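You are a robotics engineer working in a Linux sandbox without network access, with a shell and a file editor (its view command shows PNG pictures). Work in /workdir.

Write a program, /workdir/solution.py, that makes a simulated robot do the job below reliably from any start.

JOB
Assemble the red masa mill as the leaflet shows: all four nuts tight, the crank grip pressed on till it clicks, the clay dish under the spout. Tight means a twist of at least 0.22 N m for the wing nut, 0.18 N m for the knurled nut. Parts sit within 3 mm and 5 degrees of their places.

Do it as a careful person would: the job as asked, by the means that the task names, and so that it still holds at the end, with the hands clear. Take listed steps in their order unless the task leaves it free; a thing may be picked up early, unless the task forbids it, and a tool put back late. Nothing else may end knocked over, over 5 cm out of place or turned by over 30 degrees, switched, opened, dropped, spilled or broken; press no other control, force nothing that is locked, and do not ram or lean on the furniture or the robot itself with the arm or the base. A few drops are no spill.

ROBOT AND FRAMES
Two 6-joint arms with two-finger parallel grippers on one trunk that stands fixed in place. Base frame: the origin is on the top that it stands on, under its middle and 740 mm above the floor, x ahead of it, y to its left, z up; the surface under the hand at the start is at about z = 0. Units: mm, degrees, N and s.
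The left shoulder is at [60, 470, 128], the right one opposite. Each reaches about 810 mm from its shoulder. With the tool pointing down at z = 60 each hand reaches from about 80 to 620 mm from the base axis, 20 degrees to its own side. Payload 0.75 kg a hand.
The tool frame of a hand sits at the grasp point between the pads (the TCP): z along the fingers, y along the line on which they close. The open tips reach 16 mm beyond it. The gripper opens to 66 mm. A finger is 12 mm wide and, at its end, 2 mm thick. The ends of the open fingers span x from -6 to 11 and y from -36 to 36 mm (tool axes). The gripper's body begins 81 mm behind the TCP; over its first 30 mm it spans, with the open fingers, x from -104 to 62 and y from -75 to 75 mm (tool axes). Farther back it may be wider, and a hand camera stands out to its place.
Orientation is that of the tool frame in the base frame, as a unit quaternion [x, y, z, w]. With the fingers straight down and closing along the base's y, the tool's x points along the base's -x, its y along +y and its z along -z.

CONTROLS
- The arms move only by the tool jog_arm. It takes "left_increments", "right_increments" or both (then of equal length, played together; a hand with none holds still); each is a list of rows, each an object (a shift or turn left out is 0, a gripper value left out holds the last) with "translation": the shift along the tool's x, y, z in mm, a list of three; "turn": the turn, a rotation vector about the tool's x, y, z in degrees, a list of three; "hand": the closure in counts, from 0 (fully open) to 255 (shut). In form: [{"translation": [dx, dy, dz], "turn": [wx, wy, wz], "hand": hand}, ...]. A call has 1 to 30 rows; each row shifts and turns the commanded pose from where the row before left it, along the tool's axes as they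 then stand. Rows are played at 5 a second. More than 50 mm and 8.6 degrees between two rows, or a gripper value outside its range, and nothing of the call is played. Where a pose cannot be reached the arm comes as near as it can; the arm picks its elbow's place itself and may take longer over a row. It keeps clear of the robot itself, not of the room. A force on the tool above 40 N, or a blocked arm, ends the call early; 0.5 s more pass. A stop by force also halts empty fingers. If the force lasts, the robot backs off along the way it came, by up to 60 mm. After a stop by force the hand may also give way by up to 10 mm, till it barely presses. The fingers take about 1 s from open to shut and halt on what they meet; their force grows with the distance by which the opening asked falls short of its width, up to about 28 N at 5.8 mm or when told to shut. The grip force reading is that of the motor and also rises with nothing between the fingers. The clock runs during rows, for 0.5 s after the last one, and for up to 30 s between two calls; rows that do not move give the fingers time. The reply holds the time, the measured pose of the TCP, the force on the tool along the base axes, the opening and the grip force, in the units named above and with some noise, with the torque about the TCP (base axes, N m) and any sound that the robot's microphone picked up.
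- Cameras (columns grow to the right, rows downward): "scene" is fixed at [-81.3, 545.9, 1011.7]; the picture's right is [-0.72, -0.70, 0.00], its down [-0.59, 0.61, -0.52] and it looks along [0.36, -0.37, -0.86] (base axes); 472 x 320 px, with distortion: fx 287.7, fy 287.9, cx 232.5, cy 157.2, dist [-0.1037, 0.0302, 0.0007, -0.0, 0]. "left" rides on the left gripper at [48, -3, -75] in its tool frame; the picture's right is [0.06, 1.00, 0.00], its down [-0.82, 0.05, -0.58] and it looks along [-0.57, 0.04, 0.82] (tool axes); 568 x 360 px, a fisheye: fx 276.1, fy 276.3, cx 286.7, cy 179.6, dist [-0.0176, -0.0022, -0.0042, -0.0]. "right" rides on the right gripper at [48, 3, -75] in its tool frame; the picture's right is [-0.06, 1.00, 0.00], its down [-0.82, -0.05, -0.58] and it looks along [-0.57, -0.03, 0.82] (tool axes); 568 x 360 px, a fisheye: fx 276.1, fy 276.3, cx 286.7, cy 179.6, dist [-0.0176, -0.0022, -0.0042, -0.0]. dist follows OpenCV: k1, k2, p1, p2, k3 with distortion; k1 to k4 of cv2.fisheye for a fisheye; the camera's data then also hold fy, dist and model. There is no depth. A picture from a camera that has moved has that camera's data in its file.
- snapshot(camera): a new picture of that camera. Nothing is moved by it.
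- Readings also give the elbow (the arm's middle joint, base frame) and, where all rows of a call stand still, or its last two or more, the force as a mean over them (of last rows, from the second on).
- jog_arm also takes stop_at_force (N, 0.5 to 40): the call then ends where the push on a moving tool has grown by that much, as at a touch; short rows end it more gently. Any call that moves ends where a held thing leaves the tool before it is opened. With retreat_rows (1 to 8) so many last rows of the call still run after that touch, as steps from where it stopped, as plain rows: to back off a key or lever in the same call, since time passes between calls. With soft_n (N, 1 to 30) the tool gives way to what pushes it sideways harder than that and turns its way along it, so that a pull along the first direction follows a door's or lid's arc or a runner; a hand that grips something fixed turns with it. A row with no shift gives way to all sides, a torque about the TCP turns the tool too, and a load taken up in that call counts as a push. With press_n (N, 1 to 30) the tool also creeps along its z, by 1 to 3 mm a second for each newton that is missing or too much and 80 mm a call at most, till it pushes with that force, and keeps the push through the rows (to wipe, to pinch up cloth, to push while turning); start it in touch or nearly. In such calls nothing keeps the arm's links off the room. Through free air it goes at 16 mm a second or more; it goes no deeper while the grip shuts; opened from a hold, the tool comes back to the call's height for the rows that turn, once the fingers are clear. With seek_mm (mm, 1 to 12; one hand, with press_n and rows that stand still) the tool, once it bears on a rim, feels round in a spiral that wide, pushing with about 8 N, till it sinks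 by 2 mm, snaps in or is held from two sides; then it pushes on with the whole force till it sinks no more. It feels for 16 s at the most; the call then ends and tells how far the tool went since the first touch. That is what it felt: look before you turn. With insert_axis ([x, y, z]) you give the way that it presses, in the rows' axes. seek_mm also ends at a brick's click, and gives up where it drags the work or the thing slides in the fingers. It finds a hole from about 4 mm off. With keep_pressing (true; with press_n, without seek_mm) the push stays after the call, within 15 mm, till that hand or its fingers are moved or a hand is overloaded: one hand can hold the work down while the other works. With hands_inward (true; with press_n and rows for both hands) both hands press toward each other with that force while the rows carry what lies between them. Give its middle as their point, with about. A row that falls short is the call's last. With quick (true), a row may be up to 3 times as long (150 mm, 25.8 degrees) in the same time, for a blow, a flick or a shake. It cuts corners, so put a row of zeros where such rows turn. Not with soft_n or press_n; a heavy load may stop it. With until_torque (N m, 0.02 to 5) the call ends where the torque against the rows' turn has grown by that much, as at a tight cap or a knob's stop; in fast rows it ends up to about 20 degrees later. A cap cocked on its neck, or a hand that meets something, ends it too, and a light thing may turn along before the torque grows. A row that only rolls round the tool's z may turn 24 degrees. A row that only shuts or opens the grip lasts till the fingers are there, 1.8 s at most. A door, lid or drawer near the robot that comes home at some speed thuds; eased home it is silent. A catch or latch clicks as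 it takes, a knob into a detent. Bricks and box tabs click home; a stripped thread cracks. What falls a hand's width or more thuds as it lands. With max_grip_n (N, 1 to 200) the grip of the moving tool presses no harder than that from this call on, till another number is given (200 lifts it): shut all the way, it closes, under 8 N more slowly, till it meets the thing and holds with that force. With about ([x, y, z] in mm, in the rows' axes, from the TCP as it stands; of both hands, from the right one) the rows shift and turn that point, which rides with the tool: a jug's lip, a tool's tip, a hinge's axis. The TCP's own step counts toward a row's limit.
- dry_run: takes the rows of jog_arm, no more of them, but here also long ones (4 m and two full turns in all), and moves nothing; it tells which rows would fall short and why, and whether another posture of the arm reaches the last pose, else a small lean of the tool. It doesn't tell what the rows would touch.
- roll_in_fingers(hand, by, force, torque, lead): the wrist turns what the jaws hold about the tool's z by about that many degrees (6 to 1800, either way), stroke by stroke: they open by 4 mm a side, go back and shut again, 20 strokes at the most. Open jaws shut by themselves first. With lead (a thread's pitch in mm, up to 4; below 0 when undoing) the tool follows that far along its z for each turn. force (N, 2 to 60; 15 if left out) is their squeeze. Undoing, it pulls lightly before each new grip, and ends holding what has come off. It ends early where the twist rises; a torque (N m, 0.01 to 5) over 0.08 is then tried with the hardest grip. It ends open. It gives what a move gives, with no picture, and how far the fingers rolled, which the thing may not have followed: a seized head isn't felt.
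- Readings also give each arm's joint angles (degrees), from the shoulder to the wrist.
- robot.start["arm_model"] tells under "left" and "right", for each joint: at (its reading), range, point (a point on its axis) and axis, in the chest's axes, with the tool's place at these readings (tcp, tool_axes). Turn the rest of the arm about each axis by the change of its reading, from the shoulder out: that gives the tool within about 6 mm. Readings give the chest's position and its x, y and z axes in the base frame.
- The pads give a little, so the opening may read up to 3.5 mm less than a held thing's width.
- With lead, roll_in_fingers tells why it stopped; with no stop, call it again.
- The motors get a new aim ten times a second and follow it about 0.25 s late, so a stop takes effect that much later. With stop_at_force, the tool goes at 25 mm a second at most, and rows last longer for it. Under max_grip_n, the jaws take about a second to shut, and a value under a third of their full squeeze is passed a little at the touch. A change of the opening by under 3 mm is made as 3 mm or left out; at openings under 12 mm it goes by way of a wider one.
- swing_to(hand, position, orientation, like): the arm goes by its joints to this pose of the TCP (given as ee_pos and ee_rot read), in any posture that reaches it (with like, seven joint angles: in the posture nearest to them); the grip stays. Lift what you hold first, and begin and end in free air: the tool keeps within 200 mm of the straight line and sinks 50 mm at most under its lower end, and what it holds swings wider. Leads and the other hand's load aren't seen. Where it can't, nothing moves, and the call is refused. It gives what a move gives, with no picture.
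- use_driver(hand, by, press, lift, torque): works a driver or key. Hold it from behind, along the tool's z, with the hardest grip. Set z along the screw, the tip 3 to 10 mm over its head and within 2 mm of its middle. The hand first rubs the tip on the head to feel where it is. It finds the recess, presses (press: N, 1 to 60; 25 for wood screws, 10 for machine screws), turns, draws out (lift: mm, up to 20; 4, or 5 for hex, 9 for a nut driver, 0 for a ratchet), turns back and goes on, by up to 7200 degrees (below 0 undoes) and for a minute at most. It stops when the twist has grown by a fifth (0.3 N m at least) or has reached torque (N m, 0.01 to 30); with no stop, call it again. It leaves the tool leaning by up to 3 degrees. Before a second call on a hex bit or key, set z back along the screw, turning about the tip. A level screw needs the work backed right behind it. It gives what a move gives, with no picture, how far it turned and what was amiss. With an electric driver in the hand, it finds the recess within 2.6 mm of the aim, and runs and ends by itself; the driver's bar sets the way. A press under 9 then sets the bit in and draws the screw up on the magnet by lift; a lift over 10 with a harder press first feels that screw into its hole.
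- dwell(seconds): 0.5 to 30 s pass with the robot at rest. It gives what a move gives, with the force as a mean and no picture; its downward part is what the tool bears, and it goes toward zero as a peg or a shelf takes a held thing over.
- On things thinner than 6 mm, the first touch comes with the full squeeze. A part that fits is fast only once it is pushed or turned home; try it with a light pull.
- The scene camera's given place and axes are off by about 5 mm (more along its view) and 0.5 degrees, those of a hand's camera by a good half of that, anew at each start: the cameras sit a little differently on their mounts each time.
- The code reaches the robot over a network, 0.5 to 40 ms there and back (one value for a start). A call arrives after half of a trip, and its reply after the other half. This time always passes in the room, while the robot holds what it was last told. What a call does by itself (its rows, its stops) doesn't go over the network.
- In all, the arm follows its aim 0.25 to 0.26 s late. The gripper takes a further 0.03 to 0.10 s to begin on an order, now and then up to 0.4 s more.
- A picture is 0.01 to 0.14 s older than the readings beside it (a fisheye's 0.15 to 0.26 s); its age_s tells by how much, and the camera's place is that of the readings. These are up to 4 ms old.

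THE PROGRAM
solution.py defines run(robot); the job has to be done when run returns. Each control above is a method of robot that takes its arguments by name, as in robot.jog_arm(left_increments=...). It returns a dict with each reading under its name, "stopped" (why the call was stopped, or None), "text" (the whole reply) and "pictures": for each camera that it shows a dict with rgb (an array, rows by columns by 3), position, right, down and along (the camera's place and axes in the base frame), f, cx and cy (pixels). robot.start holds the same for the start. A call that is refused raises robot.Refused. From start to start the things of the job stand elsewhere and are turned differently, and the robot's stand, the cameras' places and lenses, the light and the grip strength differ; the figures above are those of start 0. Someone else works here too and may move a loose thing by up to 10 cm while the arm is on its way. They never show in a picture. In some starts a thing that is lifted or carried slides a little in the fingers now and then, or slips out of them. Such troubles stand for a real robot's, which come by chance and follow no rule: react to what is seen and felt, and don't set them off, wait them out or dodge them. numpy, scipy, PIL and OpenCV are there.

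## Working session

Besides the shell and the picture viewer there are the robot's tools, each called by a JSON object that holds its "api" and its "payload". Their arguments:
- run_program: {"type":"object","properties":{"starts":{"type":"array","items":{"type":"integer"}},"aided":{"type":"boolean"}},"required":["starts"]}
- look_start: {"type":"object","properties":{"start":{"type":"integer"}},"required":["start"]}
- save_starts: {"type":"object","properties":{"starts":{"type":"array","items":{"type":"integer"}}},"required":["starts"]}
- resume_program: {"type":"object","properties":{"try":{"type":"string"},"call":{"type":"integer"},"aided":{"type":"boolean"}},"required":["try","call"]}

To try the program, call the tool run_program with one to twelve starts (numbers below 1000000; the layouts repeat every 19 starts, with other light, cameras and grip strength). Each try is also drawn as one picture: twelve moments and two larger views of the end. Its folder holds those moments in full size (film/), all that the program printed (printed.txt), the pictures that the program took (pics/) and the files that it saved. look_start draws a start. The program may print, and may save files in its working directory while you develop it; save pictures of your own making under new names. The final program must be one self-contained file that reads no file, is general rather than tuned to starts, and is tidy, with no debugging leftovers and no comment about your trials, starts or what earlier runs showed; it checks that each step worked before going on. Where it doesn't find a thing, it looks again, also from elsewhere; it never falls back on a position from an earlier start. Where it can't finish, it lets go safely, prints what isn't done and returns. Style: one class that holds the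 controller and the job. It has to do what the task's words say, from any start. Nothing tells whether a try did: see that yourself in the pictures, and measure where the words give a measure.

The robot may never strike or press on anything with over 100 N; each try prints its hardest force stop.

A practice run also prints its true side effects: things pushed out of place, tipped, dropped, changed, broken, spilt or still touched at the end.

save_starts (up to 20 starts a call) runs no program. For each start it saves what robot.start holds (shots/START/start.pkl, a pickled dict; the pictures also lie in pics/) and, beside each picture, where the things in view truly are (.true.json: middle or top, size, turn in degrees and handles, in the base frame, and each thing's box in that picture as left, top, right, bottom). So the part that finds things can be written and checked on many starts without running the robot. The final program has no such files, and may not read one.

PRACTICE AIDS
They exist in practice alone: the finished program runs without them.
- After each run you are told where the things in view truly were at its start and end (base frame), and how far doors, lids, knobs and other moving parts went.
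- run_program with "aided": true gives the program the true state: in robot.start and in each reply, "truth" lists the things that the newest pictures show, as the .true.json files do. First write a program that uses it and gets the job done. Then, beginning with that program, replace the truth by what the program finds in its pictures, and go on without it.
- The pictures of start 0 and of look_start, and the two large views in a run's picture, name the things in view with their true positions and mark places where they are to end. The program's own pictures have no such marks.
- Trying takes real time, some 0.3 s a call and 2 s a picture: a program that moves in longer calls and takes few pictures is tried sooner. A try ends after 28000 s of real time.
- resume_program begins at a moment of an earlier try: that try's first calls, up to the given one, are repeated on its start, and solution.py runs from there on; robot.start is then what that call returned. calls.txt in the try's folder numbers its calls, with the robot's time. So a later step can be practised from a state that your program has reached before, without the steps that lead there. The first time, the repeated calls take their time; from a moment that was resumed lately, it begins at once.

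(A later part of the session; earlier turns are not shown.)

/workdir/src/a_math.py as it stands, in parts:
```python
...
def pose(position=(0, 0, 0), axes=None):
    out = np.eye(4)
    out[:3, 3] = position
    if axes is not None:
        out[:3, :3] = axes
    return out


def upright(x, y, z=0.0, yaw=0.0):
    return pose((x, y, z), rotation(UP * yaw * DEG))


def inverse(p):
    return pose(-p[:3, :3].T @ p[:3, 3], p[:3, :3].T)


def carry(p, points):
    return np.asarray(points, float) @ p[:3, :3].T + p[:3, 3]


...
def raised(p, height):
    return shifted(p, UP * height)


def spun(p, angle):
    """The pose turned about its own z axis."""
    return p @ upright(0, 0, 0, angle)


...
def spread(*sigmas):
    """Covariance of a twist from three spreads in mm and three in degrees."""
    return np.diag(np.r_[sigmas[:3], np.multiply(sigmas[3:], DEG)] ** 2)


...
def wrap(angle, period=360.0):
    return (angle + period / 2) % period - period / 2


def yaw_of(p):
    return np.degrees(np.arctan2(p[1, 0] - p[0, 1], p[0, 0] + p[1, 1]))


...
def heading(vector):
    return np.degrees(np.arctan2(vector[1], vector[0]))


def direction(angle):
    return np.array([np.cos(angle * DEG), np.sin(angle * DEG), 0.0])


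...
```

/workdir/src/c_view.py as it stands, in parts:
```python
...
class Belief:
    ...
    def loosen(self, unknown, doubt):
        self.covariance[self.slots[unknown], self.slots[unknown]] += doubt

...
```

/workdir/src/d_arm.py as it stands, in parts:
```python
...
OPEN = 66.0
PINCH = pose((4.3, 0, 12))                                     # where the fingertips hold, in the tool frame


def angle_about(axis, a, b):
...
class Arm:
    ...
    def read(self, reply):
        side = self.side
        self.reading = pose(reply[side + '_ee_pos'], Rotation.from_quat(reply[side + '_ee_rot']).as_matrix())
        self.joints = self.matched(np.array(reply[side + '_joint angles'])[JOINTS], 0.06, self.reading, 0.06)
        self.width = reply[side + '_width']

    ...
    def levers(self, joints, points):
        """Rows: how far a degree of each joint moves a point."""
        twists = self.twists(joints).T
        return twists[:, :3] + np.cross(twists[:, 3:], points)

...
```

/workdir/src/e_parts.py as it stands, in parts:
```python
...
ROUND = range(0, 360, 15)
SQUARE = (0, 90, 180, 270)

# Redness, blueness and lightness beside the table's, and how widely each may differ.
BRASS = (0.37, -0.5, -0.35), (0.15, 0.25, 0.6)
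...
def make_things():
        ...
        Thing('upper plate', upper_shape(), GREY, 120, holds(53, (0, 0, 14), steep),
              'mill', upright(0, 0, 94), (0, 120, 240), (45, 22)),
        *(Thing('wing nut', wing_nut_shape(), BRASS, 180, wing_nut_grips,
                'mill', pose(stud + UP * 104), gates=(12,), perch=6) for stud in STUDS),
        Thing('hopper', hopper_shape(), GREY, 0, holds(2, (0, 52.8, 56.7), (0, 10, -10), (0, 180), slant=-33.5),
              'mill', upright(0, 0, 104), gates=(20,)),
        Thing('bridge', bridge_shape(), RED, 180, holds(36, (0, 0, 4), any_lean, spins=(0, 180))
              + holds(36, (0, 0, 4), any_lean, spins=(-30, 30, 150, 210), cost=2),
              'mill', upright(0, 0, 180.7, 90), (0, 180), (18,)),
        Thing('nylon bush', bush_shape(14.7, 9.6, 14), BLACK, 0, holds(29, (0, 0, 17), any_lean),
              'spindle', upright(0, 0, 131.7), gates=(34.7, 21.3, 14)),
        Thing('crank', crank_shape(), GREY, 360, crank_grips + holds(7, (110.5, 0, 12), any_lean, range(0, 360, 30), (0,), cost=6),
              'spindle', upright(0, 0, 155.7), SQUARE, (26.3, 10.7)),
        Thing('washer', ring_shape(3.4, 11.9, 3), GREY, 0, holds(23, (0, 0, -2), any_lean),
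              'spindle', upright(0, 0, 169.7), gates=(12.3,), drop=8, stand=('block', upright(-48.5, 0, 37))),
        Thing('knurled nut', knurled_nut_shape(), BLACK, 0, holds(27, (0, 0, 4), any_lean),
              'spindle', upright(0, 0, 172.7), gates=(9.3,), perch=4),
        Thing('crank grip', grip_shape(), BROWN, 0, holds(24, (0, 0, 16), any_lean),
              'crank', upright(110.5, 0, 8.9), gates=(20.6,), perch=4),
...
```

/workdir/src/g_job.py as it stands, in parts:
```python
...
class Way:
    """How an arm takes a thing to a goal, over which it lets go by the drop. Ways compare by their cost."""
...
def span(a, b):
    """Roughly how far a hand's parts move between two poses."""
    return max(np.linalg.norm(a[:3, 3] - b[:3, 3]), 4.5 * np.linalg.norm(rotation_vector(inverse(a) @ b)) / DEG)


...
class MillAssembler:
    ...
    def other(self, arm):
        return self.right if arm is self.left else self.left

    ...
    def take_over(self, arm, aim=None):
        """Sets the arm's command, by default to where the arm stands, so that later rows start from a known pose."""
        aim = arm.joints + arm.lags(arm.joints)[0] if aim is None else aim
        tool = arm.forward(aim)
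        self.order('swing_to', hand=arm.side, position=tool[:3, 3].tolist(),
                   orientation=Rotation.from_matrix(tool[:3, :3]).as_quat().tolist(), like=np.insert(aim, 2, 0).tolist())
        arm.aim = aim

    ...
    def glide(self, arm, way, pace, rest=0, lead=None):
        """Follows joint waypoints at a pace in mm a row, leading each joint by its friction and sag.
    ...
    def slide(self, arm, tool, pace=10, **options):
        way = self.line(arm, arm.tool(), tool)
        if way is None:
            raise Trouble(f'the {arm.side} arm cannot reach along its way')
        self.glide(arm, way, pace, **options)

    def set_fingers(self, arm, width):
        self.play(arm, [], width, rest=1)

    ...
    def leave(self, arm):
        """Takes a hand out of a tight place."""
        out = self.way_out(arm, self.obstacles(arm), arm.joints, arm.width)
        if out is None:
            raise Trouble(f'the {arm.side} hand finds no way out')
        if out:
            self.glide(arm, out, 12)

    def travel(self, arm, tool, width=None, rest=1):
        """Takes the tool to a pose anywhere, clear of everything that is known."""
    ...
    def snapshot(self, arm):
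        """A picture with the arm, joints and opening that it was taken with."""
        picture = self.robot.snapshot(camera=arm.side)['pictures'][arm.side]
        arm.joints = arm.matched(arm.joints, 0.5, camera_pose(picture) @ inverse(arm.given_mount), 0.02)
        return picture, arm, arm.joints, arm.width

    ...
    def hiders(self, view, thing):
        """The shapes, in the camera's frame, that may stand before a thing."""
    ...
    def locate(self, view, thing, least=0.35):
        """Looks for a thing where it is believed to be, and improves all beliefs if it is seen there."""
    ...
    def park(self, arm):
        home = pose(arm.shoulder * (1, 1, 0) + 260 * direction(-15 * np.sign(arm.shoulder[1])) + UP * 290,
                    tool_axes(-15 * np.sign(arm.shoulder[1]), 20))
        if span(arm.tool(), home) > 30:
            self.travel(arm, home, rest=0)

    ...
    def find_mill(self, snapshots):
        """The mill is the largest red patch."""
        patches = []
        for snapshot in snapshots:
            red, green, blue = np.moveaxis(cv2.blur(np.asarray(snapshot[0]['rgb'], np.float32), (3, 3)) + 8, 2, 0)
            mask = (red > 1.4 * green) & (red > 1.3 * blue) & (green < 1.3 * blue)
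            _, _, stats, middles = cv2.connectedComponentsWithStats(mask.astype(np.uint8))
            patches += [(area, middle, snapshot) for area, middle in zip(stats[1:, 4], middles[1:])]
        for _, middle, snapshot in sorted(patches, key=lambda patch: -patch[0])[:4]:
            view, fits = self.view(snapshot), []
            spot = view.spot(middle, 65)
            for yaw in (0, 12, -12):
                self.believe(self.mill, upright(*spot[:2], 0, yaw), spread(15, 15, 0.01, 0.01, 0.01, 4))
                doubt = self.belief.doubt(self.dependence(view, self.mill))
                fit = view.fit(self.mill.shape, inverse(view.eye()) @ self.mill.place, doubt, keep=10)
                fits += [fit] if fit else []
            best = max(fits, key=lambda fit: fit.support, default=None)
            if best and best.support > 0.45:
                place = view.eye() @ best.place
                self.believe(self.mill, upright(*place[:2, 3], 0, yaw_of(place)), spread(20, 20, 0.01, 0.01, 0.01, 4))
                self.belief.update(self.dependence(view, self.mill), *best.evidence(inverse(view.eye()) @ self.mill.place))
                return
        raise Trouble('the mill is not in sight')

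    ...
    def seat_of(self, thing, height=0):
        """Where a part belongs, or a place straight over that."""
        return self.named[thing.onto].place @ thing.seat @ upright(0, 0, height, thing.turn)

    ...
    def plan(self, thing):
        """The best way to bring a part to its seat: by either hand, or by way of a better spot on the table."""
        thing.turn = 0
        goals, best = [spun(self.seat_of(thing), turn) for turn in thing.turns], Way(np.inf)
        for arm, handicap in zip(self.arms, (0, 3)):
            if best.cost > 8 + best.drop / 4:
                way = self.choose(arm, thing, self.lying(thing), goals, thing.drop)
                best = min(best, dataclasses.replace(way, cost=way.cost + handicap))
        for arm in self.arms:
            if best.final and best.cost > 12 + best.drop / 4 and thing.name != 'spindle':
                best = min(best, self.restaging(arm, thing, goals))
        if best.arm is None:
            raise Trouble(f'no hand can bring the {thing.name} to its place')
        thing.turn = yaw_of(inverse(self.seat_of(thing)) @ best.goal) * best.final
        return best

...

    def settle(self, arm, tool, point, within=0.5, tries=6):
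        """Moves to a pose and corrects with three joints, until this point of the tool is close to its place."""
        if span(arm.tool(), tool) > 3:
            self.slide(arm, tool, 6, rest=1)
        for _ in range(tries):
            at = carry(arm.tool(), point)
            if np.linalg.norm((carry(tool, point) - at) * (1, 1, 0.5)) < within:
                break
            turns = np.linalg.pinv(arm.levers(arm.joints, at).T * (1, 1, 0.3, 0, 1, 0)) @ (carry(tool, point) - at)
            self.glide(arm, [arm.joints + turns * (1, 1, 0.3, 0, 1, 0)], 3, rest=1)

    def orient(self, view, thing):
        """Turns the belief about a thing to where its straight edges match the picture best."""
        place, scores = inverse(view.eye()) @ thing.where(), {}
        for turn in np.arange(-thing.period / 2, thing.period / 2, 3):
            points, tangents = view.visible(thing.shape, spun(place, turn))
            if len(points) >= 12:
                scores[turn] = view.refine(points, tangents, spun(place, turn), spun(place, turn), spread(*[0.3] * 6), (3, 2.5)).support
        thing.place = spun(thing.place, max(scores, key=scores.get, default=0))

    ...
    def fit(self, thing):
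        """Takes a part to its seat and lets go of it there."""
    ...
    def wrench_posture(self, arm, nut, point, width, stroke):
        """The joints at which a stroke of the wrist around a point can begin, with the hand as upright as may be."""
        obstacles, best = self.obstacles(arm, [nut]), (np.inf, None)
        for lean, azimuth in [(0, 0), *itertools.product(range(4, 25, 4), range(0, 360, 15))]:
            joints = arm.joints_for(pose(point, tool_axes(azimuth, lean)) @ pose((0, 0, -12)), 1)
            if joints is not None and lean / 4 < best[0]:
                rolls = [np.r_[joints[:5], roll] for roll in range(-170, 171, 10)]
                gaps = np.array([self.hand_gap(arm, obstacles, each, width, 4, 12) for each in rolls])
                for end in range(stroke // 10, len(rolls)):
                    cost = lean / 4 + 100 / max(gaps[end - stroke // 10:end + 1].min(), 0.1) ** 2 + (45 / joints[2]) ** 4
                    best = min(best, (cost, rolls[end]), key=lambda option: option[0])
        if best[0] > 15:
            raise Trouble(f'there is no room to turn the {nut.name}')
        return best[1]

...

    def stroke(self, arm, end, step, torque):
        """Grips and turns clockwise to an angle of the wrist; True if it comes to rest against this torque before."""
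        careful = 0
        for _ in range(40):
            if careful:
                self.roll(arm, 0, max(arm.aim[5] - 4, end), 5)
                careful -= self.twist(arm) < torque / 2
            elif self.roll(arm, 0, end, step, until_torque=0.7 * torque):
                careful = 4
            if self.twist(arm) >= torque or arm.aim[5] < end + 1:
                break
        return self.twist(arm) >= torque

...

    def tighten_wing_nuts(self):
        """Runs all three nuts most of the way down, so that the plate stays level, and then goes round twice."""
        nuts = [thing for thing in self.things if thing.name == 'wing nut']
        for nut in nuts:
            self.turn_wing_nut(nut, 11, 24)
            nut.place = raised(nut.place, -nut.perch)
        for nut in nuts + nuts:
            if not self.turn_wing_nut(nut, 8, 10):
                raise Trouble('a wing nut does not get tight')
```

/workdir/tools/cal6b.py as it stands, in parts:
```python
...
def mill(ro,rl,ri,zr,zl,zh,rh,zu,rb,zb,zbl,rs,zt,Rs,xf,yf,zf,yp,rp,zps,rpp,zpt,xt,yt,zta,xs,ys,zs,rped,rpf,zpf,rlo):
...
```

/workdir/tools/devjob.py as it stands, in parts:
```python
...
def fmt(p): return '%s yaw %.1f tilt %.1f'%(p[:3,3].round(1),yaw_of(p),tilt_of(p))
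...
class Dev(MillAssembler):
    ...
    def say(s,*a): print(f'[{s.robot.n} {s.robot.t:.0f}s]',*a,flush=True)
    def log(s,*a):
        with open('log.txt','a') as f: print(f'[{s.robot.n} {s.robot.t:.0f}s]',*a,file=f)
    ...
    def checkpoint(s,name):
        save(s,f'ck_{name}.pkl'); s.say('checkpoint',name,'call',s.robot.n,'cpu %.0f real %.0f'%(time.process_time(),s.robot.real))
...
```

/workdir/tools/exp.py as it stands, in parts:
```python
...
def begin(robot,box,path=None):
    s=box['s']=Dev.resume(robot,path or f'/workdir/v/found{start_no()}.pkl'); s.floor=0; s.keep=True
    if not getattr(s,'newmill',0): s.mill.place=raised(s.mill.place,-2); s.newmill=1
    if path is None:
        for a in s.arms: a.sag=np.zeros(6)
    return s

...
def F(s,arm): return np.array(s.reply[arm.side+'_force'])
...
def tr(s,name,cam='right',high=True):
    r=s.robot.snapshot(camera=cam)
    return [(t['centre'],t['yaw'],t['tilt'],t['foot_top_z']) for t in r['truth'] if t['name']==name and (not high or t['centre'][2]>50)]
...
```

```bash
cd /workdir; python3 - <<'E'
s=open('src/g_job.py').read()
i=s.index("    def settle(self"); j=s.index("    def orient(")
s=s[:i]+'''    def steer(self, arm, point, target, within, tries=6):
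        """Corrects with few joints until this point of the tool is close to a target."""
        for _ in range(tries):
            at = carry(arm.tool(), point)
            if np.linalg.norm((target - at) * (1, 1, 0.5)) < within:
                break
            turns = np.linalg.pinv(arm.levers(arm.joints, at).T * (1, 1, 0.3, 0, 1, 0)) @ (target - at)
            self.glide(arm, [arm.joints + turns * (1, 1, 0.3, 0, 1, 0)], 3, rest=1)

    def settle(self, arm, tool, point, within=0.5, tries=6):
        """Moves to a pose, with most care for this point of the tool."""
        if span(arm.tool(), tool) > 3:
            self.slide(arm, tool, 6, rest=1)
        self.steer(arm, point, carry(tool, point), within, tries)

'''+s[j:]
i=s.index("    def stroke(self"); j=s.index("    def tighten_wing_nuts")
s=s[:i]+'''    def stroke(self, arm, width, end, step, torque):
        """Turns clockwise to an angle of the wrist, and returns the twist there; ends early at a torque."""
        careful = 0
        for _ in range(40):
            if careful:
                self.roll(arm, width, max(arm.aim[5] - 4, end), 5)
                careful -= self.twist(arm) < torque / 2
            elif 'torque' in self.roll(arm, width, end, step, until_torque=0.7 * torque):
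                careful = 4
            if self.twist(arm) >= torque or arm.aim[5] < end + 1:
                break
        return self.twist(arm)

    def straddle(self, arm, nut, point):
        """Puts the open fingers around a wing nut, after a look at its wings; returns the posture for strokes."""
        self.park(self.other(arm))
        posture = self.wrench_posture(arm, nut, point, 42, 220)
        tool = arm.tool(posture)
        self.travel(arm, tool @ pose((0, 0, -26)), 42, rest=2)
        self.belief.loosen((arm, 'bias'), spread(0.3, 0.3, 0.3, 0.05, 0.05, 0.05))
        view = self.view(self.snapshot(arm))
        self.locate(view, self.mill)
        into, doubt = inverse(view.eye()), spread(1, 1, 2.5, 0.3, 0.3, 8)
        fits = [view.fit(nut.shape, into @ spun(nut.place, turn), doubt, self.hiders(view, nut), 2) for turn in range(0, 180, 15)]
        best = max(filter(None, fits), key=lambda fit: fit.support, default=None)
        if best and best.support > 0.35:
            nut.place = upright(*nut.place[:3, 3], yaw_of(view.eye() @ best.place))
        self.log('wings', [fit and round(fit.support, 2) for fit in fits], best and fmt(inverse(self.seat_of(nut)) @ view.eye() @ best.place), yaw_of(nut.place))
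        self.settle(arm, tool, TIP, 0.8, 10)
        self.take_over(arm)
        return posture

    def turn_wing_nut(self, nut, strokes, firmly):
        """Turns a wing nut by half turns: lightly, with half-open fingers as pins, or firmly, by its hub. True once it resists."""
        arm, point = self.left, self.seat_of(nut, 11)[:3, 3]
        posture = self.straddle(arm, nut, point)
        width, step, torque, slack = (0, 10, 0.45, 5) if firmly else (18, 24, 0.25, 35)
        for _ in range(strokes):
            wings = heading(inverse(arm.tool(posture))[:3, :3] @ nut.place[:3, 0])
            self.roll(arm, 42, posture[5] - max(wrap(wings - 80, 180) + 80, 0), 24, 0.6 * (point - carry(arm.tool(), TIP)))
            if firmly:
                self.set_fingers(arm, 22)
                self.steer(arm, TIP + (2.5, 0, 0), point - 4 * UP, 0.8)
            twist = self.stroke(arm, width, posture[5] - 215, step, torque)
            nut.place = upright(*nut.place[:3, 3], heading(arm.tool()[:3, :3] @ direction(-slack - 40 * twist)))
            if firmly or twist >= torque:
                self.take_over(arm)
            if twist >= torque:
                break
        self.set_fingers(arm, 42)
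        self.leave(arm)
        return twist >= torque

'''+s[j:]
s=s.replace("@ pose((0, 0, -12)), 1)","@ pose(-TIP), 1)")
s=s.replace("self.turn_wing_nut(nut, 11, 24)","self.turn_wing_nut(nut, 11, False)").replace("self.turn_wing_nut(nut, 8, 10)","self.turn_wing_nut(nut, 8, True)")
open('src/g_job.py','w').write(s)
s=open('src/d_arm.py').read()
s=s.replace("# where the fingertips hold, in the tool frame\n","# where the fingertips hold, in the tool frame\nTIP = np.array([0.0, 0.0, 12.0])                               # the same place on the wrist's axis\n")
open('src/d_arm.py','w').write(s)
E
cat > solution.py <<'E'
exec(open('/workdir/tools/exp.py').read(),globals())
@guard
def run(robot,box):
    s=begin(robot,box,'/workdir/runs/035_start4/ck_nut2.pkl')
    L,R=s.arms; arm=L
    nuts=[t for t in s.things if t.name=='wing nut']
    s.take_over(L)
    nuts[1].place=raised(nuts[1].place,-6)
    roll=s.roll
    def r(arm,w,end,step,*a,**k):
        x=roll(arm,w,end,step,*a,**k); f=F(s,arm); T=s.twist(arm); tr_=[x for x in tr(s,'wing nut','left') if np.linalg.norm(cur.place[:2,3]-x[0][:2])<30] if firm else []
        phi=tr_ and wrap(heading(inverse(arm.tool())[:3,:3]@direction(tr_[0][1])),180).round()
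        s.log('roll',w,round(end),x[25:50],'q6 %.1f lag %.1f T %.2f w %.1f'%(arm.joints[5],(arm.aim-arm.joints)[5],T,arm.width),f,carry(inverse(upright(*s.seat_of(cur)[:3,3]))@arm.tool(),(0,0,12)).round(1),'yaw',tr_ and tr_[0][1],'phi',phi); return x
    s.roll=r
    def st(n,t): s.say(t,'belief yaw %.0f'%yaw_of(n.place),[x for x in tr(s,'wing nut','left') if np.linalg.norm(n.place[:2,3]-x[0][:2])<30],[(x[2],x[3]) for x in tr(s,'upper plate','left')])
    firm=False
    for cur in (nuts[0],nuts[2]):
        st(cur,s.turn_wing_nut(cur,11,False))
    for n in nuts: n.place=upright(*s.seat_of(n)[:3,3],yaw_of(n.place))
    del s.roll; s.checkpoint('rundown'); s.roll=r; firm=True
    for cur in nuts+nuts:
        st(cur,s.turn_wing_nut(cur,6,True))
    del s.roll; s.checkpoint('tight')
E
```

```text
(no output)
```

{"api": "resume_program", "payload": {"try": "035_start4", "call": 525, "aided": true}}

```text
start 4: the program ran to its end; ended at 1228 s after 290 calls; force stops 0; side effects: none; picture: runs/040_start4/film.png
truly, at the start (base frame, mm): bronze bush middle [342.0, -54.0, 11.0], turned -79.0 degrees; mill spindle middle [166.0, -300.0, 98.0], turned -64.0 degrees; masa wiper middle [247.0, 170.0, 9.0], turned -13.0 degrees; grinding plate middle [284.0, 328.0, 12.0], turned -93.0 degrees; corn hopper middle [456.0, 579.0, 35.0], turned -81.0 degrees; feed worm middle [304.0, -121.0, 17.0], turned -96.0 degrees; ring gasket middle [243.0, 505.0, 16.0], turned -89.0 degrees; upper plate middle [452.0, 352.0, 15.0], turned -90.0 degrees; bearing bridge middle [616.0, -201.0, 7.0], turned -98.0 degrees; nylon bush middle [363.0, -104.0, 12.0], turned -92.0 degrees; mill crank middle [490.0, -90.0, 15.0], turned -96.0 degrees; crank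 washer middle [144.0, -256.0, 39.0], turned -64.0 degrees; clay dish middle [340.0, -288.0, 19.0], turned -94.0 degrees; wing nut middle [187.0, -24.0, 10.0], turned -51.0 degrees; wing nut middle [130.0, -29.0, 10.0], turned -34.0 degrees; wing nut middle [226.0, -111.0, 10.0], turned -18.0 degrees
truly, at the end (base frame, mm): mill spindle middle [395.0, 90.0, 140.0], turned 120.0 degrees; grinding plate middle [395.0, 90.0, 93.0], turned -147.0 degrees; corn hopper middle [456.0, 579.0, 35.0], turned -81.0 degrees; feed worm middle [395.0, 90.0, 122.0], turned -61.0 degrees; upper plate middle [389.0, 79.0, 109.0], turned 149.0 degrees; bearing bridge middle [616.0, -201.0, 7.0], turned -98.0 degrees; nylon bush middle [363.0, -104.0, 12.0], turned -92.0 degrees; mill crank middle [490.0, -90.0, 15.0], turned -96.0 degrees; crank washer middle [144.0, -254.0, 39.0], turned -64.0 degrees; clay dish middle [340.0, -288.0, 19.0], turned -94.0 degrees; wing nut middle [351.0, 165.0, 113.0], turned -164.0 degrees; wing nut middle [351.0, 15.0, 113.0], turned 95.0 degrees; wing nut middle [482.0, 90.0, 113.0], turned -161.0 degrees; knurled nut middle [226.0, 73.0, 9.0], turned -86.0 degrees; crank grip middle [302.0, 1.0, 21.0], turned -106.0 degrees; spindle block middle [156.0, -279.0, 19.0], turned -64.0 degrees
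[35 881s] False belief yaw 116 [([482.0, 90.0, 114.0], 109.0, 0, [105.0, 124.0])] [(0, [94.0, 124.0])]
[71 962s] False belief yaw -10 [([351.0, 15.0, 114.0], -9.0, 0, [105.0, 124.0])] [(0, [94.0, 124.0])]
[71 962s] checkpoint rundown call 71 cpu 11 real 246
[117 1023s] True belief yaw -168 [([482.0, 90.0, 113.0], -161.0, 0, [104.0, 123.0])] [(0, [94.0, 125.0])]
[157 1066s] True belief yaw 28 [([351.0, 165.0, 113.0], -154.0, 0, [104.0, 123.0])] [(0, [94.0, 124.0])]
[200 1119s] True belief yaw 93 [([351.0, 15.0, 113.0], 100.0, 0, [104.0, 123.0])] [(0, [94.0, 124.0])]
[226 1155s] True belief yaw -166 [([482.0, 90.0, 113.0], -161.0, 0, [104.0, 123.0])] [(0, [94.0, 124.0])]
[260 1193s] True belief yaw 16 [([351.0, 165.0, 113.0], -164.0, 0, [104.0, 123.0])] [(0, [94.0, 124.0])]
[290 1228s] True belief yaw 94 [([351.0, 15.0, 113.0], 95.0, 0, [104.0, 123.0])] [(0, [94.0, 124.0])]
[290 1228s] checkpoint tight call 290 cpu 44 real 870
```

```bash
cd /workdir; grep "wings" runs/040_start4/log.txt | sed 's/np.float64//g; s/np.float32//g' | cut -c1-250; grep "roll" runs/040_start4/log.txt | cut -c1-170 | sed 's/  */ /g' | awk '/phi \[\]/{n++; if(n%5==0)print; next}{print}' | head -80
```

```text
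[5 813s] wings [(0.54), (0.52), (0.44), (0.42), (0.42), (0.39), (0.35), (0.33), (0.29), (0.3), (0.39), (0.55)] [-0.3 -1.4  7.5] yaw -176.3 tilt 0.2 -100.93599776664412
[37 892s] wings [(0.48), (0.48), (0.24), (0.21), (0.22), (0.18), (0.2), (0.22), (0.23), (0.23), (0.3), (0.47)] [-0.8 -1.3  7.2] yaw -3.5 tilt 0.2 -48.129574909037125
[75 980s] wings [(0.57), (0.58), (0.4), (0.32), (0.3), (0.3), (0.27), (0.29), (0.3), (0.31), (0.36), (0.57)] [-0.8 -0.7 -0.1] yaw 33.6 tilt 0.1 108.97261711440427
[119 1033s] wings [(0.24), (0.24), (0.23), (0.27), (0.28), (0.29), (0.27), (0.37), (0.38), (0.42), (0.49), (0.26)] [0.5 0.6 1. ] yaw 134.1 tilt 0.1 -165.54418722108989
[160 1080s] wings [(0.53), (0.54), (0.29), (0.27), (0.27), (0.2), (0.2), (0.25), (0.21), (0.2), (0.26), (0.51)] [-0.1 -1.   1.7] yaw 35.7 tilt 0.0 -8.978686291018047
[203 1132s] wings [(0.57), (0.57), (0.57), (0.28), (0.26), (0.28), (0.26), (0.26), (0.29), (0.25), (0.27), (0.55)] [-0.6 -0.7 -0.3] yaw 124.1 tilt 0.1 -160.5906635862116
[228 1165s] wings [(0.57), (0.57), (0.28), (0.25), (0.22), (0.23), (0.24), (0.23), (0.22), (0.31), (0.28), (0.58)] [0.6 0.5 0.6] yaw 146.5 tilt 0.0 -153.20006002710602
[263 1206s] wings [(0.45), (0.45), (0.44), (0.27), (0.23), (0.28), (0.25), (0.25), (0.24), (0.24), (0.3), (0.46)] [-0.2 -0.8  0.9] yaw -35.4 tilt 0.1 -80.05019332310535
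[14 831s] roll 42 150 q6 149.1 lag 0.9 T -0.03 w 42.3 [ 4.2 -2.2 0.9] [ 1.1 1. 10.2] yaw [] phi []
[19 845s] roll 18 -65 q6 -64.1 lag -0.9 T 0.02 w 18.5 [-1.9 -0.8 0. ] [-1. -1. 13.1] yaw [] phi []
[24 859s] roll 42 150 q6 149.5 lag 0.5 T -0.02 w 42.0 [-2.7 2. -1.6] [ 3. 3.9 12.3] yaw [] phi []
[29 873s] roll 18 -65 q6 -64.6 lag -0.4 T 0.00 w 17.8 [ 1.2 -2.9 1.4] [-0.6 -0.7 13.9] yaw [] phi []
[48 907s] roll 42 50 q6 49.4 lag 0.6 T 0.01 w 41.6 [ 1.4 -1. 0.7] [ 0.5 0.3 12.1] yaw [] phi []
[53 921s] roll 18 -165 q6 -164.3 lag -0.7 T 0.09 w 18.5 [-1.1 5.1 -1.9] [-0.9 0.4 12.2] yaw [] phi []
[58 935s] roll 42 50 q6 49.8 lag 0.2 T 0.01 w 42.3 [-0.2 0.6 -0.2] [ 0.9 -1.3 13.3] yaw [] phi []
[63 949s] roll 18 -165 q6 -163.9 lag -1.1 T 0.05 w 18.5 [-3.2 5.9 -1.8] [-0.8 0.8 9.2] yaw [] phi []
[81 986s] roll 42 -32 q6 -30.8 lag -0.8 T -0.03 w 42.0 [ 0.6 -0.1 0.7] [-0.5 1.1 11. ] yaw 109.0 phi 1.0
[86 992s] roll 0 -95 q6 -93.8 lag -1.2 T 0.16 w 12.6 [-12.8 9.9 2.7] [-3. -2.7 6.6] yaw 69.0 phi -22.0
[89 995s] roll 42 97 q6 96.0 lag 1.0 T -0.03 w 41.6 [ 6.8 -3.8 4.9] [0.8 0.1 6.4] yaw 69.0 phi -12.0
[94 1003s] roll 0 -95 q6 -94.3 lag -0.7 T 0.11 w 12.6 [ 5.1 -7. 0. ] [-0.2 0.1 8.1] yaw -110.0 phi -23.0
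[97 1006s] roll 42 95 q6 94.1 lag 0.8 T 0.00 w 41.6 [-3. 1.9 -2. ] [0.9 1.1 7. ] yaw -110.0 phi -15.0
[106 1017s] roll 0 -95 nd): the torque grew by t q6 36.7 lag -0.3 T 0.05 w 13.3 [ 7.6 -5.4 10.5] [ 3.4 -0.5 7. ] yaw -155.0 phi -27.0
[108 1018s] roll 0 32 q6 34.1 lag -1.7 T 0.37 w 13.6 [ 3.3 -4.2 -1.2] [ 3.4 -0.5 7. ] yaw -155.0 phi -29.0
[110 1019s] roll 0 28 q6 30.6 lag -2.2 T 0.44 w 13.6 [ 6.5 -8.2 1.5] [ 3.5 -0.8 7.1] yaw -157.0 phi -31.0
[112 1020s] roll 0 24 q6 26.4 lag -2.0 T 0.47 w 13.6 [ 4.9 -6. 0.1] [ 3.5 -0.8 7. ] yaw -161.0 phi -31.0
[124 1038s] roll 42 70 q6 70.2 lag -0.2 T 0.02 w 41.6 [ 0.1 -0.5 -0.3] [ 1. 0.2 10.9] yaw 14.0 phi -5.0
[134 1054s] roll 0 -145 and): the torque grew by q6 -86.5 lag -0.4 T -0.00 w 12.2 [-13.7 8.7 14.7] [ 0.1 1.9 13.3] yaw -126.0 phi -21.0
[136 1055s] roll 0 -91 q6 -89.9 lag -1.0 T 0.19 w 12.2 [-12.5 7.8 16.8] [ 0. 1.7 13. ] yaw -127.0 phi -23.0
[138 1056s] roll 0 -95 q6 -93.7 lag -1.2 T 0.26 w 12.6 [-11.6 6.9 13.9] [ 0.1 1.7 13. ] yaw -128.0 phi -26.0
[140 1057s] roll 0 -99 q6 -97.2 lag -1.7 T 0.30 w 12.6 [-12.9 6.7 14.9] [ 0.1 1.6 13. ] yaw -131.0 phi -27.0
[142 1058s] roll 0 -103 q6 -101.3 lag -1.6 T 0.35 w 12.6 [-12.8 7.7 16.5] [ 0.2 1.5 12.9] yaw -135.0 phi -27.0
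[144 1059s] roll 0 -107 q6 -105.4 lag -1.5 T 0.35 w 12.6 [-12.6 8.2 18.7] [ 0.5 1.5 12.9] yaw -139.0 phi -27.0
[146 1060s] roll 0 -111 q6 -109.1 lag -1.9 T 0.39 w 12.6 [-12.3 7.6 15.2] [ 0.6 1.1 12.9] yaw -143.0 phi -27.0
[148 1061s] roll 0 -115 q6 -112.8 lag -2.1 T 0.42 w 12.6 [-13.4 8.6 14.4] [ 0.6 1.1 12.7] yaw -147.0 phi -27.0
[150 1062s] roll 0 -119 q6 -117.1 lag -1.9 T 0.44 w 12.6 [-11.1 6. 12.8] [ 0.6 1. 12.5] yaw -150.0 phi -28.0
[152 1063s] roll 0 -123 q6 -120.5 lag -2.4 T 0.52 w 12.6 [-12.5 7.8 13.4] [ 0.6 0.9 12.4] yaw -153.0 phi -28.0
[167 1087s] roll 42 50 q6 50.1 lag -0.1 T -0.02 w 41.6 [-1. 3.5 -1.1] [ 0.3 1.1 10.2] yaw -9.0 phi -6.0
[176 1100s] roll 0 -165 q6 -164.2 lag -0.8 T 0.14 w 13.6 [-8. 9.6 8.6] [-1.7 0.7 8. ] yaw 154.0 phi -22.0
[179 1103s] roll 42 24 q6 23.5 lag 1.0 T 0.01 w 41.6 [-2.3 2. -0.9] [ 0.7 -0.2 9.3] yaw 154.0 phi -14.0
[189 1114s] roll 0 -165 nd): the torque grew by t q6 -35.0 lag -0.1 T 0.10 w 14.0 [-2.2 -4.1 13.2] [-1.4 -1.7 8.6] yaw 103.0 phi -22.0
[191 1114s] roll 0 -39 q6 -37.4 lag -1.7 T 0.36 w 14.0 [-1.6 -2. 14.8] [-1.3 -1.5 8.6] yaw 103.0 phi -25.0
[193 1116s] roll 0 -43 q6 -40.9 lag -2.2 T 0.41 w 14.3 [-4.8 2.6 9.1] [-1.4 -1.1 8.7] yaw 102.0 phi -27.0
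[195 1116s] roll 0 -47 q6 -45.0 lag -2.1 T 0.45 w 14.3 [-3.8 4.2 10.6] [-1.3 -0.4 8.6] yaw 100.0 phi -29.0
[210 1139s] roll 42 58 q6 58.7 lag -0.5 T -0.01 w 42.0 [ 0.9 -0.6 -0.2] [ 0.5 1. 10.5] yaw -160.0 phi 0.0
[217 1150s] roll 0 -95 nd): the torque grew by t q6 31.9 lag -0.3 T 0.11 w 13.3 [ 5.6 -6.2 8.4] [ 2.7 -0.4 6.8] yaw -161.0 phi -26.0
[219 1151s] roll 0 28 q6 29.4 lag -1.8 T 0.42 w 13.6 [ 7.4 -8.3 8.8] [ 2.8 -0.6 6.8] yaw -161.0 phi -28.0
[221 1152s] roll 0 24 q6 26.3 lag -2.6 T 0.55 w 14.0 [ 6.8 -8.8 3.5] [ 3.1 -0.9 6.8] yaw -161.0 phi -31.0
[239 1177s] roll 42 -92 q6 -91.5 lag -0.8 T -0.03 w 41.6 [ 1. -2.6 1.5] [ 1. -0.9 10.8] yaw -154.0 phi 1.0
[249 1187s] roll 0 -145 nd): the torque grew by t q6 -119.1 lag -0.4 T 0.06 w 12.9 [-9.1 11.2 9.7] [-2.4 0.2 7.9] yaw -159.0 phi -22.0
[251 1188s] roll 0 -124 q6 -121.9 lag -1.6 T 0.32 w 12.9 [-6.9 8.8 12.3] [-2.1 0.1 7.8] yaw -159.0 phi -25.0
[253 1189s] roll 0 -128 q6 -125.5 lag -2.1 T 0.40 w 13.3 [-4.6 6.1 9.2] [-1.9 0.1 7.6] yaw -160.0 phi -27.0
[255 1190s] roll 0 -132 q6 -129.4 lag -2.1 T 0.47 w 13.3 [-6.2 8.4 13.1] [-1.7 0.4 7.6] yaw -163.0 phi -28.0
[269 1212s] roll 42 -15 q6 -14.7 lag -0.6 T -0.01 w 42.0 [-0.6 0.1 0. ] [-0. -0.4 11.2] yaw 100.0 phi 1.0
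[279 1222s] roll 0 -165 nd): the torque grew by t q6 -38.0 lag -0.2 T 0.07 w 14.0 [-2.6 2.7 12.3] [-1.6 -1.9 8.8] yaw 96.0 phi -19.0
[281 1223s] roll 0 -42 q6 -40.8 lag -1.4 T 0.33 w 14.0 [-4.3 6.3 14.5] [-1.6 -1.8 8.8] yaw 96.0 phi -22.0
[283 1224s] roll 0 -46 q6 -44.2 lag -2.1 T 0.45 w 14.3 [-5.3 9.4 10.8] [-1.4 -1.3 8.8] yaw 96.0 phi -25.0
[285 1225s] roll 0 -50 q6 -47.6 lag -2.6 T 0.56 w 14.7 [-3.5 7.4 13.5] [-1.2 -1. 9. ] yaw 95.0 phi -28.0
```

```bash
cd /workdir; sed -i 's/(0, 10, 0.45, 5) if firmly/(0, 10, 0.55, 5) if firmly/' src/g_job.py; sed -i "/self.log('wings'/d" src/g_job.py
cat > solution.py <<'E'
exec(open('/workdir/tools/exp.py').read(),globals())
@guard
def run(robot,box):
    s=begin(robot,box,'/workdir/runs/040_start4/ck_tight.pkl')
    L,R=s.arms
    for name in ('hopper','bridge','nylon bush'):
        s.fit(s.named[name]); s.checkpoint(name.replace(' ','_'))
E
```

```text
(no output)
```

{"api": "resume_program", "payload": {"try": "040_start4", "call": 815, "aided": true}}

```text
start 4: the program ran to its end; ended at 1389 s after 124 calls; force stops 0; side effects: none; picture: runs/041_start4/film.png
truly, at the start (base frame, mm): bronze bush middle [342.0, -54.0, 11.0], turned -79.0 degrees; mill spindle middle [166.0, -300.0, 98.0], turned -64.0 degrees; masa wiper middle [247.0, 170.0, 9.0], turned -13.0 degrees; grinding plate middle [284.0, 328.0, 12.0], turned -93.0 degrees; corn hopper middle [456.0, 579.0, 35.0], turned -81.0 degrees; feed worm middle [304.0, -121.0, 17.0], turned -96.0 degrees; ring gasket middle [243.0, 505.0, 16.0], turned -89.0 degrees; upper plate middle [452.0, 352.0, 15.0], turned -90.0 degrees; bearing bridge middle [616.0, -201.0, 7.0], turned -98.0 degrees; nylon bush middle [363.0, -104.0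, 12.0], turned -92.0 degrees; mill crank middle [490.0, -90.0, 15.0], turned -96.0 degrees; crank washer middle [144.0, -256.0, 39.0], turned -64.0 degrees; clay dish middle [340.0, -288.0, 19.0], turned -94.0 degrees; wing nut middle [187.0, -24.0, 10.0], turned -51.0 degrees; wing nut middle [130.0, -29.0, 10.0], turned -34.0 degrees; wing nut middle [226.0, -111.0, 10.0], turned -18.0 degrees
truly, at the end (base frame, mm): mill spindle middle [395.0, 90.0, 140.0], turned 121.0 degrees; grinding plate middle [395.0, 90.0, 93.0], turned -147.0 degrees; corn hopper middle [394.0, 90.0, 139.0], turned 161.0 degrees; feed worm middle [395.0, 89.0, 122.0], turned -60.0 degrees; upper plate middle [389.0, 79.0, 109.0], turned 149.0 degrees; bearing bridge middle [395.0, 90.0, 187.0], turned -90.0 degrees; nylon bush middle [395.0, 90.0, 192.0], turned -115.0 degrees; mill crank middle [490.0, -90.0, 15.0], turned -96.0 degrees; crank washer middle [144.0, -254.0, 39.0], turned -64.0 degrees; clay dish middle [340.0, -288.0, 19.0], turned -94.0 degrees; wing nut middle [351.0, 165.0, 113.0], turned -164.0 degrees; wing nut middle [351.0, 15.0, 113.0], turned 95.0 degrees; wing nut middle [482.0, 90.0, 113.0], turned -161.0 degrees; knurled nut middle [226.0, 73.0, 9.0], turned -86.0 degrees; crank grip middle [302.0, 1.0, 21.0], turned -106.0 degrees; leaflet middle [644.0, 350.0, 133.0], turned -90.0 degrees
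[0 1228s] hopper [454. 584.] l 0.5 33@90 -> 33@-30 drop 0.0 
[27 1270s]  gate 20 moves 12 [-0.5 -0.1 13.4  0.  -0.1  0.1]
[29 1273s]  down -2 [ 0.9  0.8  1.   0.3 -0.1 -0.1] [-2.5, 0.9, 8.0]
[33 1275s]  inspect True [ 1.1 -0.   1.3  0.   0.5  0.1] [([394.0, 90.0], [104.0, 174.0], 161.0, 0)]
[33 1275s] checkpoint hopper call 33 cpu 6 real 58
[33 1275s] bridge [ 616. -197.] r 10.8 45@52 -> 45@60 drop 0.0 
[71 1328s]  gate 18 moves 17 [-0.7  1.2 13.8 -0.2  0.  -0.1]
[73 1330s]  down -2 [-0.1  1.2  0.8  0.4 -0.2 -0.2] [-2.1, -1.2, 0.7]
[77 1332s]  inspect True [-0.6  0.4 -1.1 -0.   0.2  0. ] [([395.0, 91.0], [180.0, 194.0], -90.0, 0)]
[77 1332s] checkpoint bridge call 77 cpu 9 real 125
[77 1332s] nylon bush [ 363. -102.] l 3.5 30@-15 -> 30@-40 drop 0.0 
[101 1370s]  gate 34.7 moves 5 [ 0.1 -0.1 28.   0.   0.1 -0.2]
[110 1378s]  gate 21.3 moves 7 [ 0.1 -0.8 14.1  0.1  0.1 -0.4]
[119 1386s]  gate 14 moves 7 [-0.1 -0.  10.4 -0.2 -0.4 -0. ]
[120 1387s]  down -2 [ 0.4  0.2  0.7 -0.1 -0.3  0.2] [-1.7, 2.9, 2.7]
[124 1389s]  inspect True [ 0.5 -0.1 -1.3 -0.1  1.3  0. ] [([395.0, 90.0], [180.0, 204.0], -115.0, 0)]
[124 1389s] checkpoint nylon_bush call 124 cpu 13 real 206
```

```bash
cd /workdir; cut -c1-170 runs/041_start4/log.txt | sed 's/  */ /g' | grep -v "mill OK" | head -90
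```

```text
[4 1238s] fit 4 l hopper OK sup 0.45 n 460 sur 1.5 d [-0.1 0.7 -0. 0.7 0.6 -0.1] dist 215
[9 1244s] fit 9 l hopper OK sup 0.40 n 452 sur 2.5 d [-1.5 2.5 2. 2. 0.6 0.2] dist 170
[9 1244s] held 2.1 [-0.7 0.9 3.7 1.7 0.4 -0.2]
[13 1254s] fit 12 l hopper OK sup 0.47 n 441 sur 2.2 d [ 0. -0.1 -0.1 0.6 -1.2 0.5] dist 170
[13 1254s] fit 13 r hopper OK sup 0.52 n 223 sur 1.8 d [ 0.4 -0.7 -1. 0.3 -0.1 0.1] dist 202
[20 1263s] fit 19 l hopper OK sup 0.47 n 420 sur 0.4 d [-0.1 0.3 -0.3 -0. 0. 0. ] dist 170
[20 1263s] fit 20 r hopper OK sup 0.36 n 378 sur 1.1 d [ 0.1 -0.2 -0.5 0. 0.1 -0. ] dist 238
[27 1270s] lower 13 [ 0.8 -0.4 23.7 -0. -0.1 -0.3] -> [-0.5 -0.1 13.4 0. -0.1 0.1] [ 0.3 -0.7 1.3]
[28 1272s] lower 5.7 [-0.5 -0.1 13.4 0. -0.1 0.1] -> [ 0.4 -0.2 6.2 -0.1 -0. 0.1] [-0.1 0. 0.3]
[29 1273s] lower -2.0 [ 0.4 -0.2 6.2 -0.1 -0. 0.1] -> [ 0.9 0.8 1. 0.3 -0.1 -0.1] [-2.5 0.9 8. ]
[33 1275s] fit 32 l hopper OK sup 0.49 n 436 sur 1.0 d [ 1. -0.7 2.8 -0.1 0.1 0.1] dist 195
[33 1275s] fit 33 r hopper OK sup 0.47 n 415 sur 3.1 d [ 0.5 0. -1.4 0.1 0.6 0.1] dist 249
[37 1285s] fit 37 r bridge OK sup 0.76 n 435 sur 1.5 d [-0.4 -1.4 -2.2 0.1 -0.5 0.3] dist 144
[47 1297s] fit 47 r bridge OK sup 0.70 n 425 sur 1.9 d [ 1.2 -1.4 2.2 -1.5 -0.4 0.9] dist 101
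[47 1297s] held 36.4 [-0. -0.7 1.1 -0.9 -0. 0.1]
[52 1307s] fit 51 r bridge OK sup 0.68 n 423 sur 0.3 d [ 0.1 0. -0. 0. 0. 0.1] dist 101
[52 1307s] fit 52 l bridge OK sup 0.57 n 327 sur 1.1 d [-0.2 -0.6 0.3 0.3 0.1 0.2] dist 207
[60 1316s] fit 59 r bridge OK sup 0.67 n 391 sur 2.8 d [ 0. -0. -0.2 -0.6 -0.6 2. ] dist 101
[60 1316s] fit 60 l bridge OK sup 0.59 n 304 sur 3.4 d [-0.5 0.7 -0.4 -0. 0.1 1.1] dist 219
[67 1323s] lower 11 [-0.3 0.1 22. -0.2 0.4 -0.2] -> [ 0.3 0.3 16.5 -0. -0.2 -0.1] [2.2 6.7 2.7]
[71 1328s] lower 11 [-0.7 0.3 21.6 0.3 0. -0.1] -> [-0.7 1.2 13.8 -0.2 0. -0.1] [3.6 5.4 0.5]
[72 1329s] lower 5.9 [-0.7 1.2 13.8 -0.2 0. -0.1] -> [-0.8 1. 7.7 0.2 -0.2 -0.1] [-0.1 1.5 -0.1]
[73 1330s] lower -2.0 [-0.8 1. 7.7 0.2 -0.2 -0.1] -> [-0.1 1.2 0.8 0.4 -0.2 -0.2] [-2.1 -1.2 0.7]
[77 1332s] fit 76 l bridge OK sup 0.62 n 311 sur 0.5 d [-1. 0.4 -1. 0.5 0.6 0.1] dist 227
[77 1332s] fit 77 r bridge OK sup 0.70 n 433 sur 1.3 d [-0.4 0.1 -0.6 -0.6 -0.4 0.1] dist 129
[81 1345s] fit 81 l nylon bush OK sup 0.70 n 159 sur 0.4 d [ 0. 0.4 -0.9 0.1 0.1 0. ] dist 153
[89 1354s] fit 89 l nylon bush OK sup 0.62 n 162 sur 0.4 d [0.1 0.1 0.5 0.1 0.2 0. ] dist 108
[89 1354s] held 28.0 [ 1. -0.4 3.9 -0.4 0.2 0.2]
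[94 1364s] fit 93 l spindle OK sup 0.44 n 78 sur 1.3 d [-0.1 -0.2 0.4 0.1 -0.1 -0.1] dist 280
[94 1364s] fit 94 r spindle OK sup 0.48 n 74 sur 1.2 d [ 0. -0.5 0.2 0. -0. -0. ] dist 315
[94 1364s] fit 93 l nylon bush OK sup 0.67 n 163 sur 0.3 d [-0.1 0. -0.1 -0.1 0.1 0. ] dist 109
[94 1364s] fit 94 r nylon bush OK sup 0.65 n 85 sur 1.4 d [-1.3 0.3 1.1 0.1 -0.2 0. ] dist 207
[97 1366s] fit 96 l spindle OK sup 0.53 n 55 sur 0.8 d [-0.1 -0. 0.2 0.1 -0. -0. ] dist 253
[97 1366s] fit 97 r spindle OK sup 0.59 n 51 sur 0.6 d [ 0. -0.2 0.1 0. -0. -0. ] dist 315
[97 1366s] fit 96 l nylon bush OK sup 0.68 n 163 sur 0.5 d [ 0.1 -0.1 -0.3 -0.2 0.4 0. ] dist 108
[97 1366s] fit 97 r nylon bush OK sup 0.67 n 89 sur 0.3 d [-0.2 0.1 -0.1 0.1 0. 0. ] dist 216
[101 1370s] lower 27.7 [-0. -0.1 39. -0.2 0.2 -0. ] -> [ 0.1 -0.1 28. 0. 0.1 -0.2] [ 3.3 -2.6 1.2]
[103 1370s] fit 102 l spindle OK sup 0.49 n 68 sur 1.0 d [-0.4 0.1 0.1 -0. -0. -0. ] dist 243
[103 1370s] fit 103 r spindle OK sup 0.61 n 49 sur 0.2 d [ 0.1 -0.1 0.1 -0. -0. 0. ] dist 315
[103 1370s] fit 102 l nylon bush OK sup 0.69 n 163 sur 0.2 d [ 0.3 0. -0.2 0. 0. 0. ] dist 108
[103 1370s] fit 103 r nylon bush OK sup 0.66 n 91 sur 0.5 d [-0.2 0.1 -0.1 0.2 -0.1 0. ] dist 218
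[110 1378s] lower 14.3 [-0.5 -0.5 26. 0.4 0.4 -0.5] -> [ 0.1 -0.8 14.1 0.1 0.1 -0.4] [ 3.1 -4.2 1.7]
[113 1379s] fit 112 l spindle OK sup 0.44 n 62 sur 0.7 d [ 0.1 0.1 -0.3 0.1 0.1 -0. ] dist 235
[113 1379s] fit 113 r spindle OK sup 0.46 n 40 sur 0.3 d [ 0.1 -0.2 0. -0. -0. 0. ] dist 314
[113 1379s] fit 112 l nylon bush OK sup 0.70 n 148 sur 0.3 d [ 0.1 -0.1 -0.1 -0.2 0.2 0. ] dist 108
[113 1379s] fit 113 r nylon bush OK sup 0.58 n 82 sur 0.9 d [-0. -0. -0.4 0.2 0. -0. ] dist 221
[119 1386s] lower 7 [ 0.1 0. 17.5 0.4 0.6 -0. ] -> [-0.1 -0. 10.4 -0.2 -0.4 -0. ] [ 2.8 -2.4 2.2]
[120 1387s] lower -2.0 [-0.1 -0. 10.4 -0.2 -0.4 -0. ] -> [ 0.4 0.2 0.7 -0.1 -0.3 0.2] [-1.7 2.9 2.7]
[124 1389s] fit 123 l nylon bush OK sup 0.81 n 136 sur 0.9 d [-1.3 0.2 0.1 -0.3 1.5 0. ] dist 127
[124 1389s] fit 124 r nylon bush OK sup 0.64 n 72 sur 1.0 d [ 1. -0.2 -1. 0.1 -0. 0. ] dist 229
```

```bash
cd /workdir
python3 - <<'E'
s=open('src/g_job.py').read()
s=s.replace('''        goals, best = [spun(self.seat_of(thing), turn) for turn in thing.turns], Way(np.inf)
''','''        goals, best = [spun(self.seat_of(thing), turn) for turn in thing.turns], Way(np.inf)
        if thing.name == 'crank':
            goals = [min(goals, key=lambda goal: abs(wrap(yaw_of(goal) - yaw_of(self.mill.place) - CRANK_YAW)))]
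''')
open('src/g_job.py','w').write(s)
s=open('src/e_parts.py').read()
s=s.replace("upright(0, 0, 180.7, 90)","upright(0, 0, 180.2, 90)").replace("upright(0, 0, 131.7)","upright(0, 0, 131.2)")
s=s.replace("SQUARE = (0, 90, 180, 270)\n","SQUARE = (0, 90, 180, 270)\nCRANK_YAW = -90     # in the leaflet the crank points to the right, along the bridge\n")
open('src/e_parts.py','w').write(s)
E
cat > solution.py <<'E'
exec(open('/workdir/tools/exp.py').read(),globals())
@guard
def run(robot,box):
    s=begin(robot,box,'/workdir/runs/041_start4/ck_nylon_bush.pkl')
    L,R=s.arms
    for name in ('crank','washer','knurled nut'):
        s.fit(s.named[name]); s.checkpoint(name.replace(' ','_'))
E
```

```text
(no output)
```

{"api": "resume_program", "payload": {"try": "041_start4", "call": 939, "aided": true}}

```text
start 4: the program ran to its end; ended at 1589 s after 149 calls; force stops 0; side effects: none; picture: runs/042_start4/film.png
truly, at the start (base frame, mm): bronze bush middle [342.0, -54.0, 11.0], turned -79.0 degrees; mill spindle middle [166.0, -300.0, 98.0], turned -64.0 degrees; masa wiper middle [247.0, 170.0, 9.0], turned -13.0 degrees; grinding plate middle [284.0, 328.0, 12.0], turned -93.0 degrees; corn hopper middle [456.0, 579.0, 35.0], turned -81.0 degrees; feed worm middle [304.0, -121.0, 17.0], turned -96.0 degrees; ring gasket middle [243.0, 505.0, 16.0], turned -89.0 degrees; upper plate middle [452.0, 352.0, 15.0], turned -90.0 degrees; bearing bridge middle [616.0, -201.0, 7.0], turned -98.0 degrees; nylon bush middle [363.0, -104.0, 12.0], turned -92.0 degrees; mill crank middle [490.0, -90.0, 15.0], turned -96.0 degrees; crank washer middle [144.0, -256.0, 39.0], turned -64.0 degrees; clay dish middle [340.0, -288.0, 19.0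], turned -94.0 degrees; wing nut middle [187.0, -24.0, 10.0], turned -51.0 degrees; wing nut middle [130.0, -29.0, 10.0], turned -34.0 degrees; wing nut middle [226.0, -111.0, 10.0], turned -18.0 degrees
truly, at the end (base frame, mm): mill spindle middle [395.0, 89.0, 140.0], turned 124.0 degrees; grinding plate middle [395.0, 90.0, 93.0], turned -147.0 degrees; corn hopper middle [394.0, 90.0, 139.0], turned 161.0 degrees; feed worm middle [395.0, 90.0, 122.0], turned -58.0 degrees; upper plate middle [389.0, 79.0, 109.0], turned 149.0 degrees; bearing bridge middle [395.0, 90.0, 187.0], turned -90.0 degrees; nylon bush middle [395.0, 89.0, 192.0], turned -115.0 degrees; mill crank middle [426.0, 44.0, 216.0], turned -56.0 degrees; crank washer middle [395.0, 89.0, 221.0], turned 163.0 degrees; clay dish middle [340.0, -288.0, 19.0], turned -94.0 degrees; wing nut middle [351.0, 165.0, 113.0], turned -164.0 degrees; wing nut middle [351.0, 15.0, 113.0], turned 95.0 degrees; wing nut middle [482.0, 90.0, 113.0], turned -161.0 degrees; knurled nut middle [395.0, 89.0, 236.0], turned -80.0 degrees; crank grip middle [302.0, 1.0, 21.0], turned -106.0 degrees; leaflet middle [644.0, 350.0, 133.0], turned -90.0 degrees
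[0 1389s] crank [495. -33.] r 9.8 10@84 -> 10@120 drop 4.0 stage [220. -20.]
[16 1424s] crank [220. -20.] l 3.3 20@-60 -> 20@-55 drop 0.0 
[39 1459s]  gate 26.3 moves 5 [-0.1 -0.3 21.9 -0.1  0.1  0.2]
[48 1467s]  gate 10.7 moves 7 [-0.3  0.1  4.1 -0.1 -0.   0.1]
[49 1468s]  down -2 [-0.3 -0.1 -1.1 -0.  -0.2  0.1] [4.5, -3.9, 2.8]
[53 1470s]  inspect True [ 1.   0.3 -0.3 -0.5  5.2 -1.3] [([426.0, 43.0], [194.0, 236.0], -57.0, 5)]
[53 1470s] checkpoint crank call 53 cpu 14 real 81
[53 1470s] washer [ 146. -255.] r 10.8 40@-165 -> 40@50 drop 4.0 
[121 1553s]  gate 12.3 moves 47 [ 1.6 -0.2  4.8  0.1 -0.4  0. ]
[122 1554s]  down 4.0 [ 1.1  0.   4.1 -0.1 -0.3 -0.2] [-1.1, -1.0, -2.4]
[126 1556s]  inspect True [ 0.4  0.8 -0.9 -2.9  1.2  0. ] [([396.0, 90.0], [218.0, 224.0], 162.0, 5)]
[126 1556s] checkpoint washer call 126 cpu 17 real 198
[126 1556s] knurled nut [225.  75.] l 1.8 10@-45 -> 10@-41 drop 0.0 
[144 1585s]  gate 9.3 moves 2 [ 0.2  0.2  4.9 -0.   0.   0.1]
[145 1586s]  down 2 [ 0.   0.1  4.9 -0.  -0.1  0.2] [3.3, -3.8, 1.3]
[149 1589s]  inspect True [ 0.4 -0.5  5.2  1.2  0.  -0. ] [([395.0, 89.0], [227.0, 244.0], -80.0, 0)]
[149 1589s] checkpoint knurled_nut call 149 cpu 20 real 243
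```

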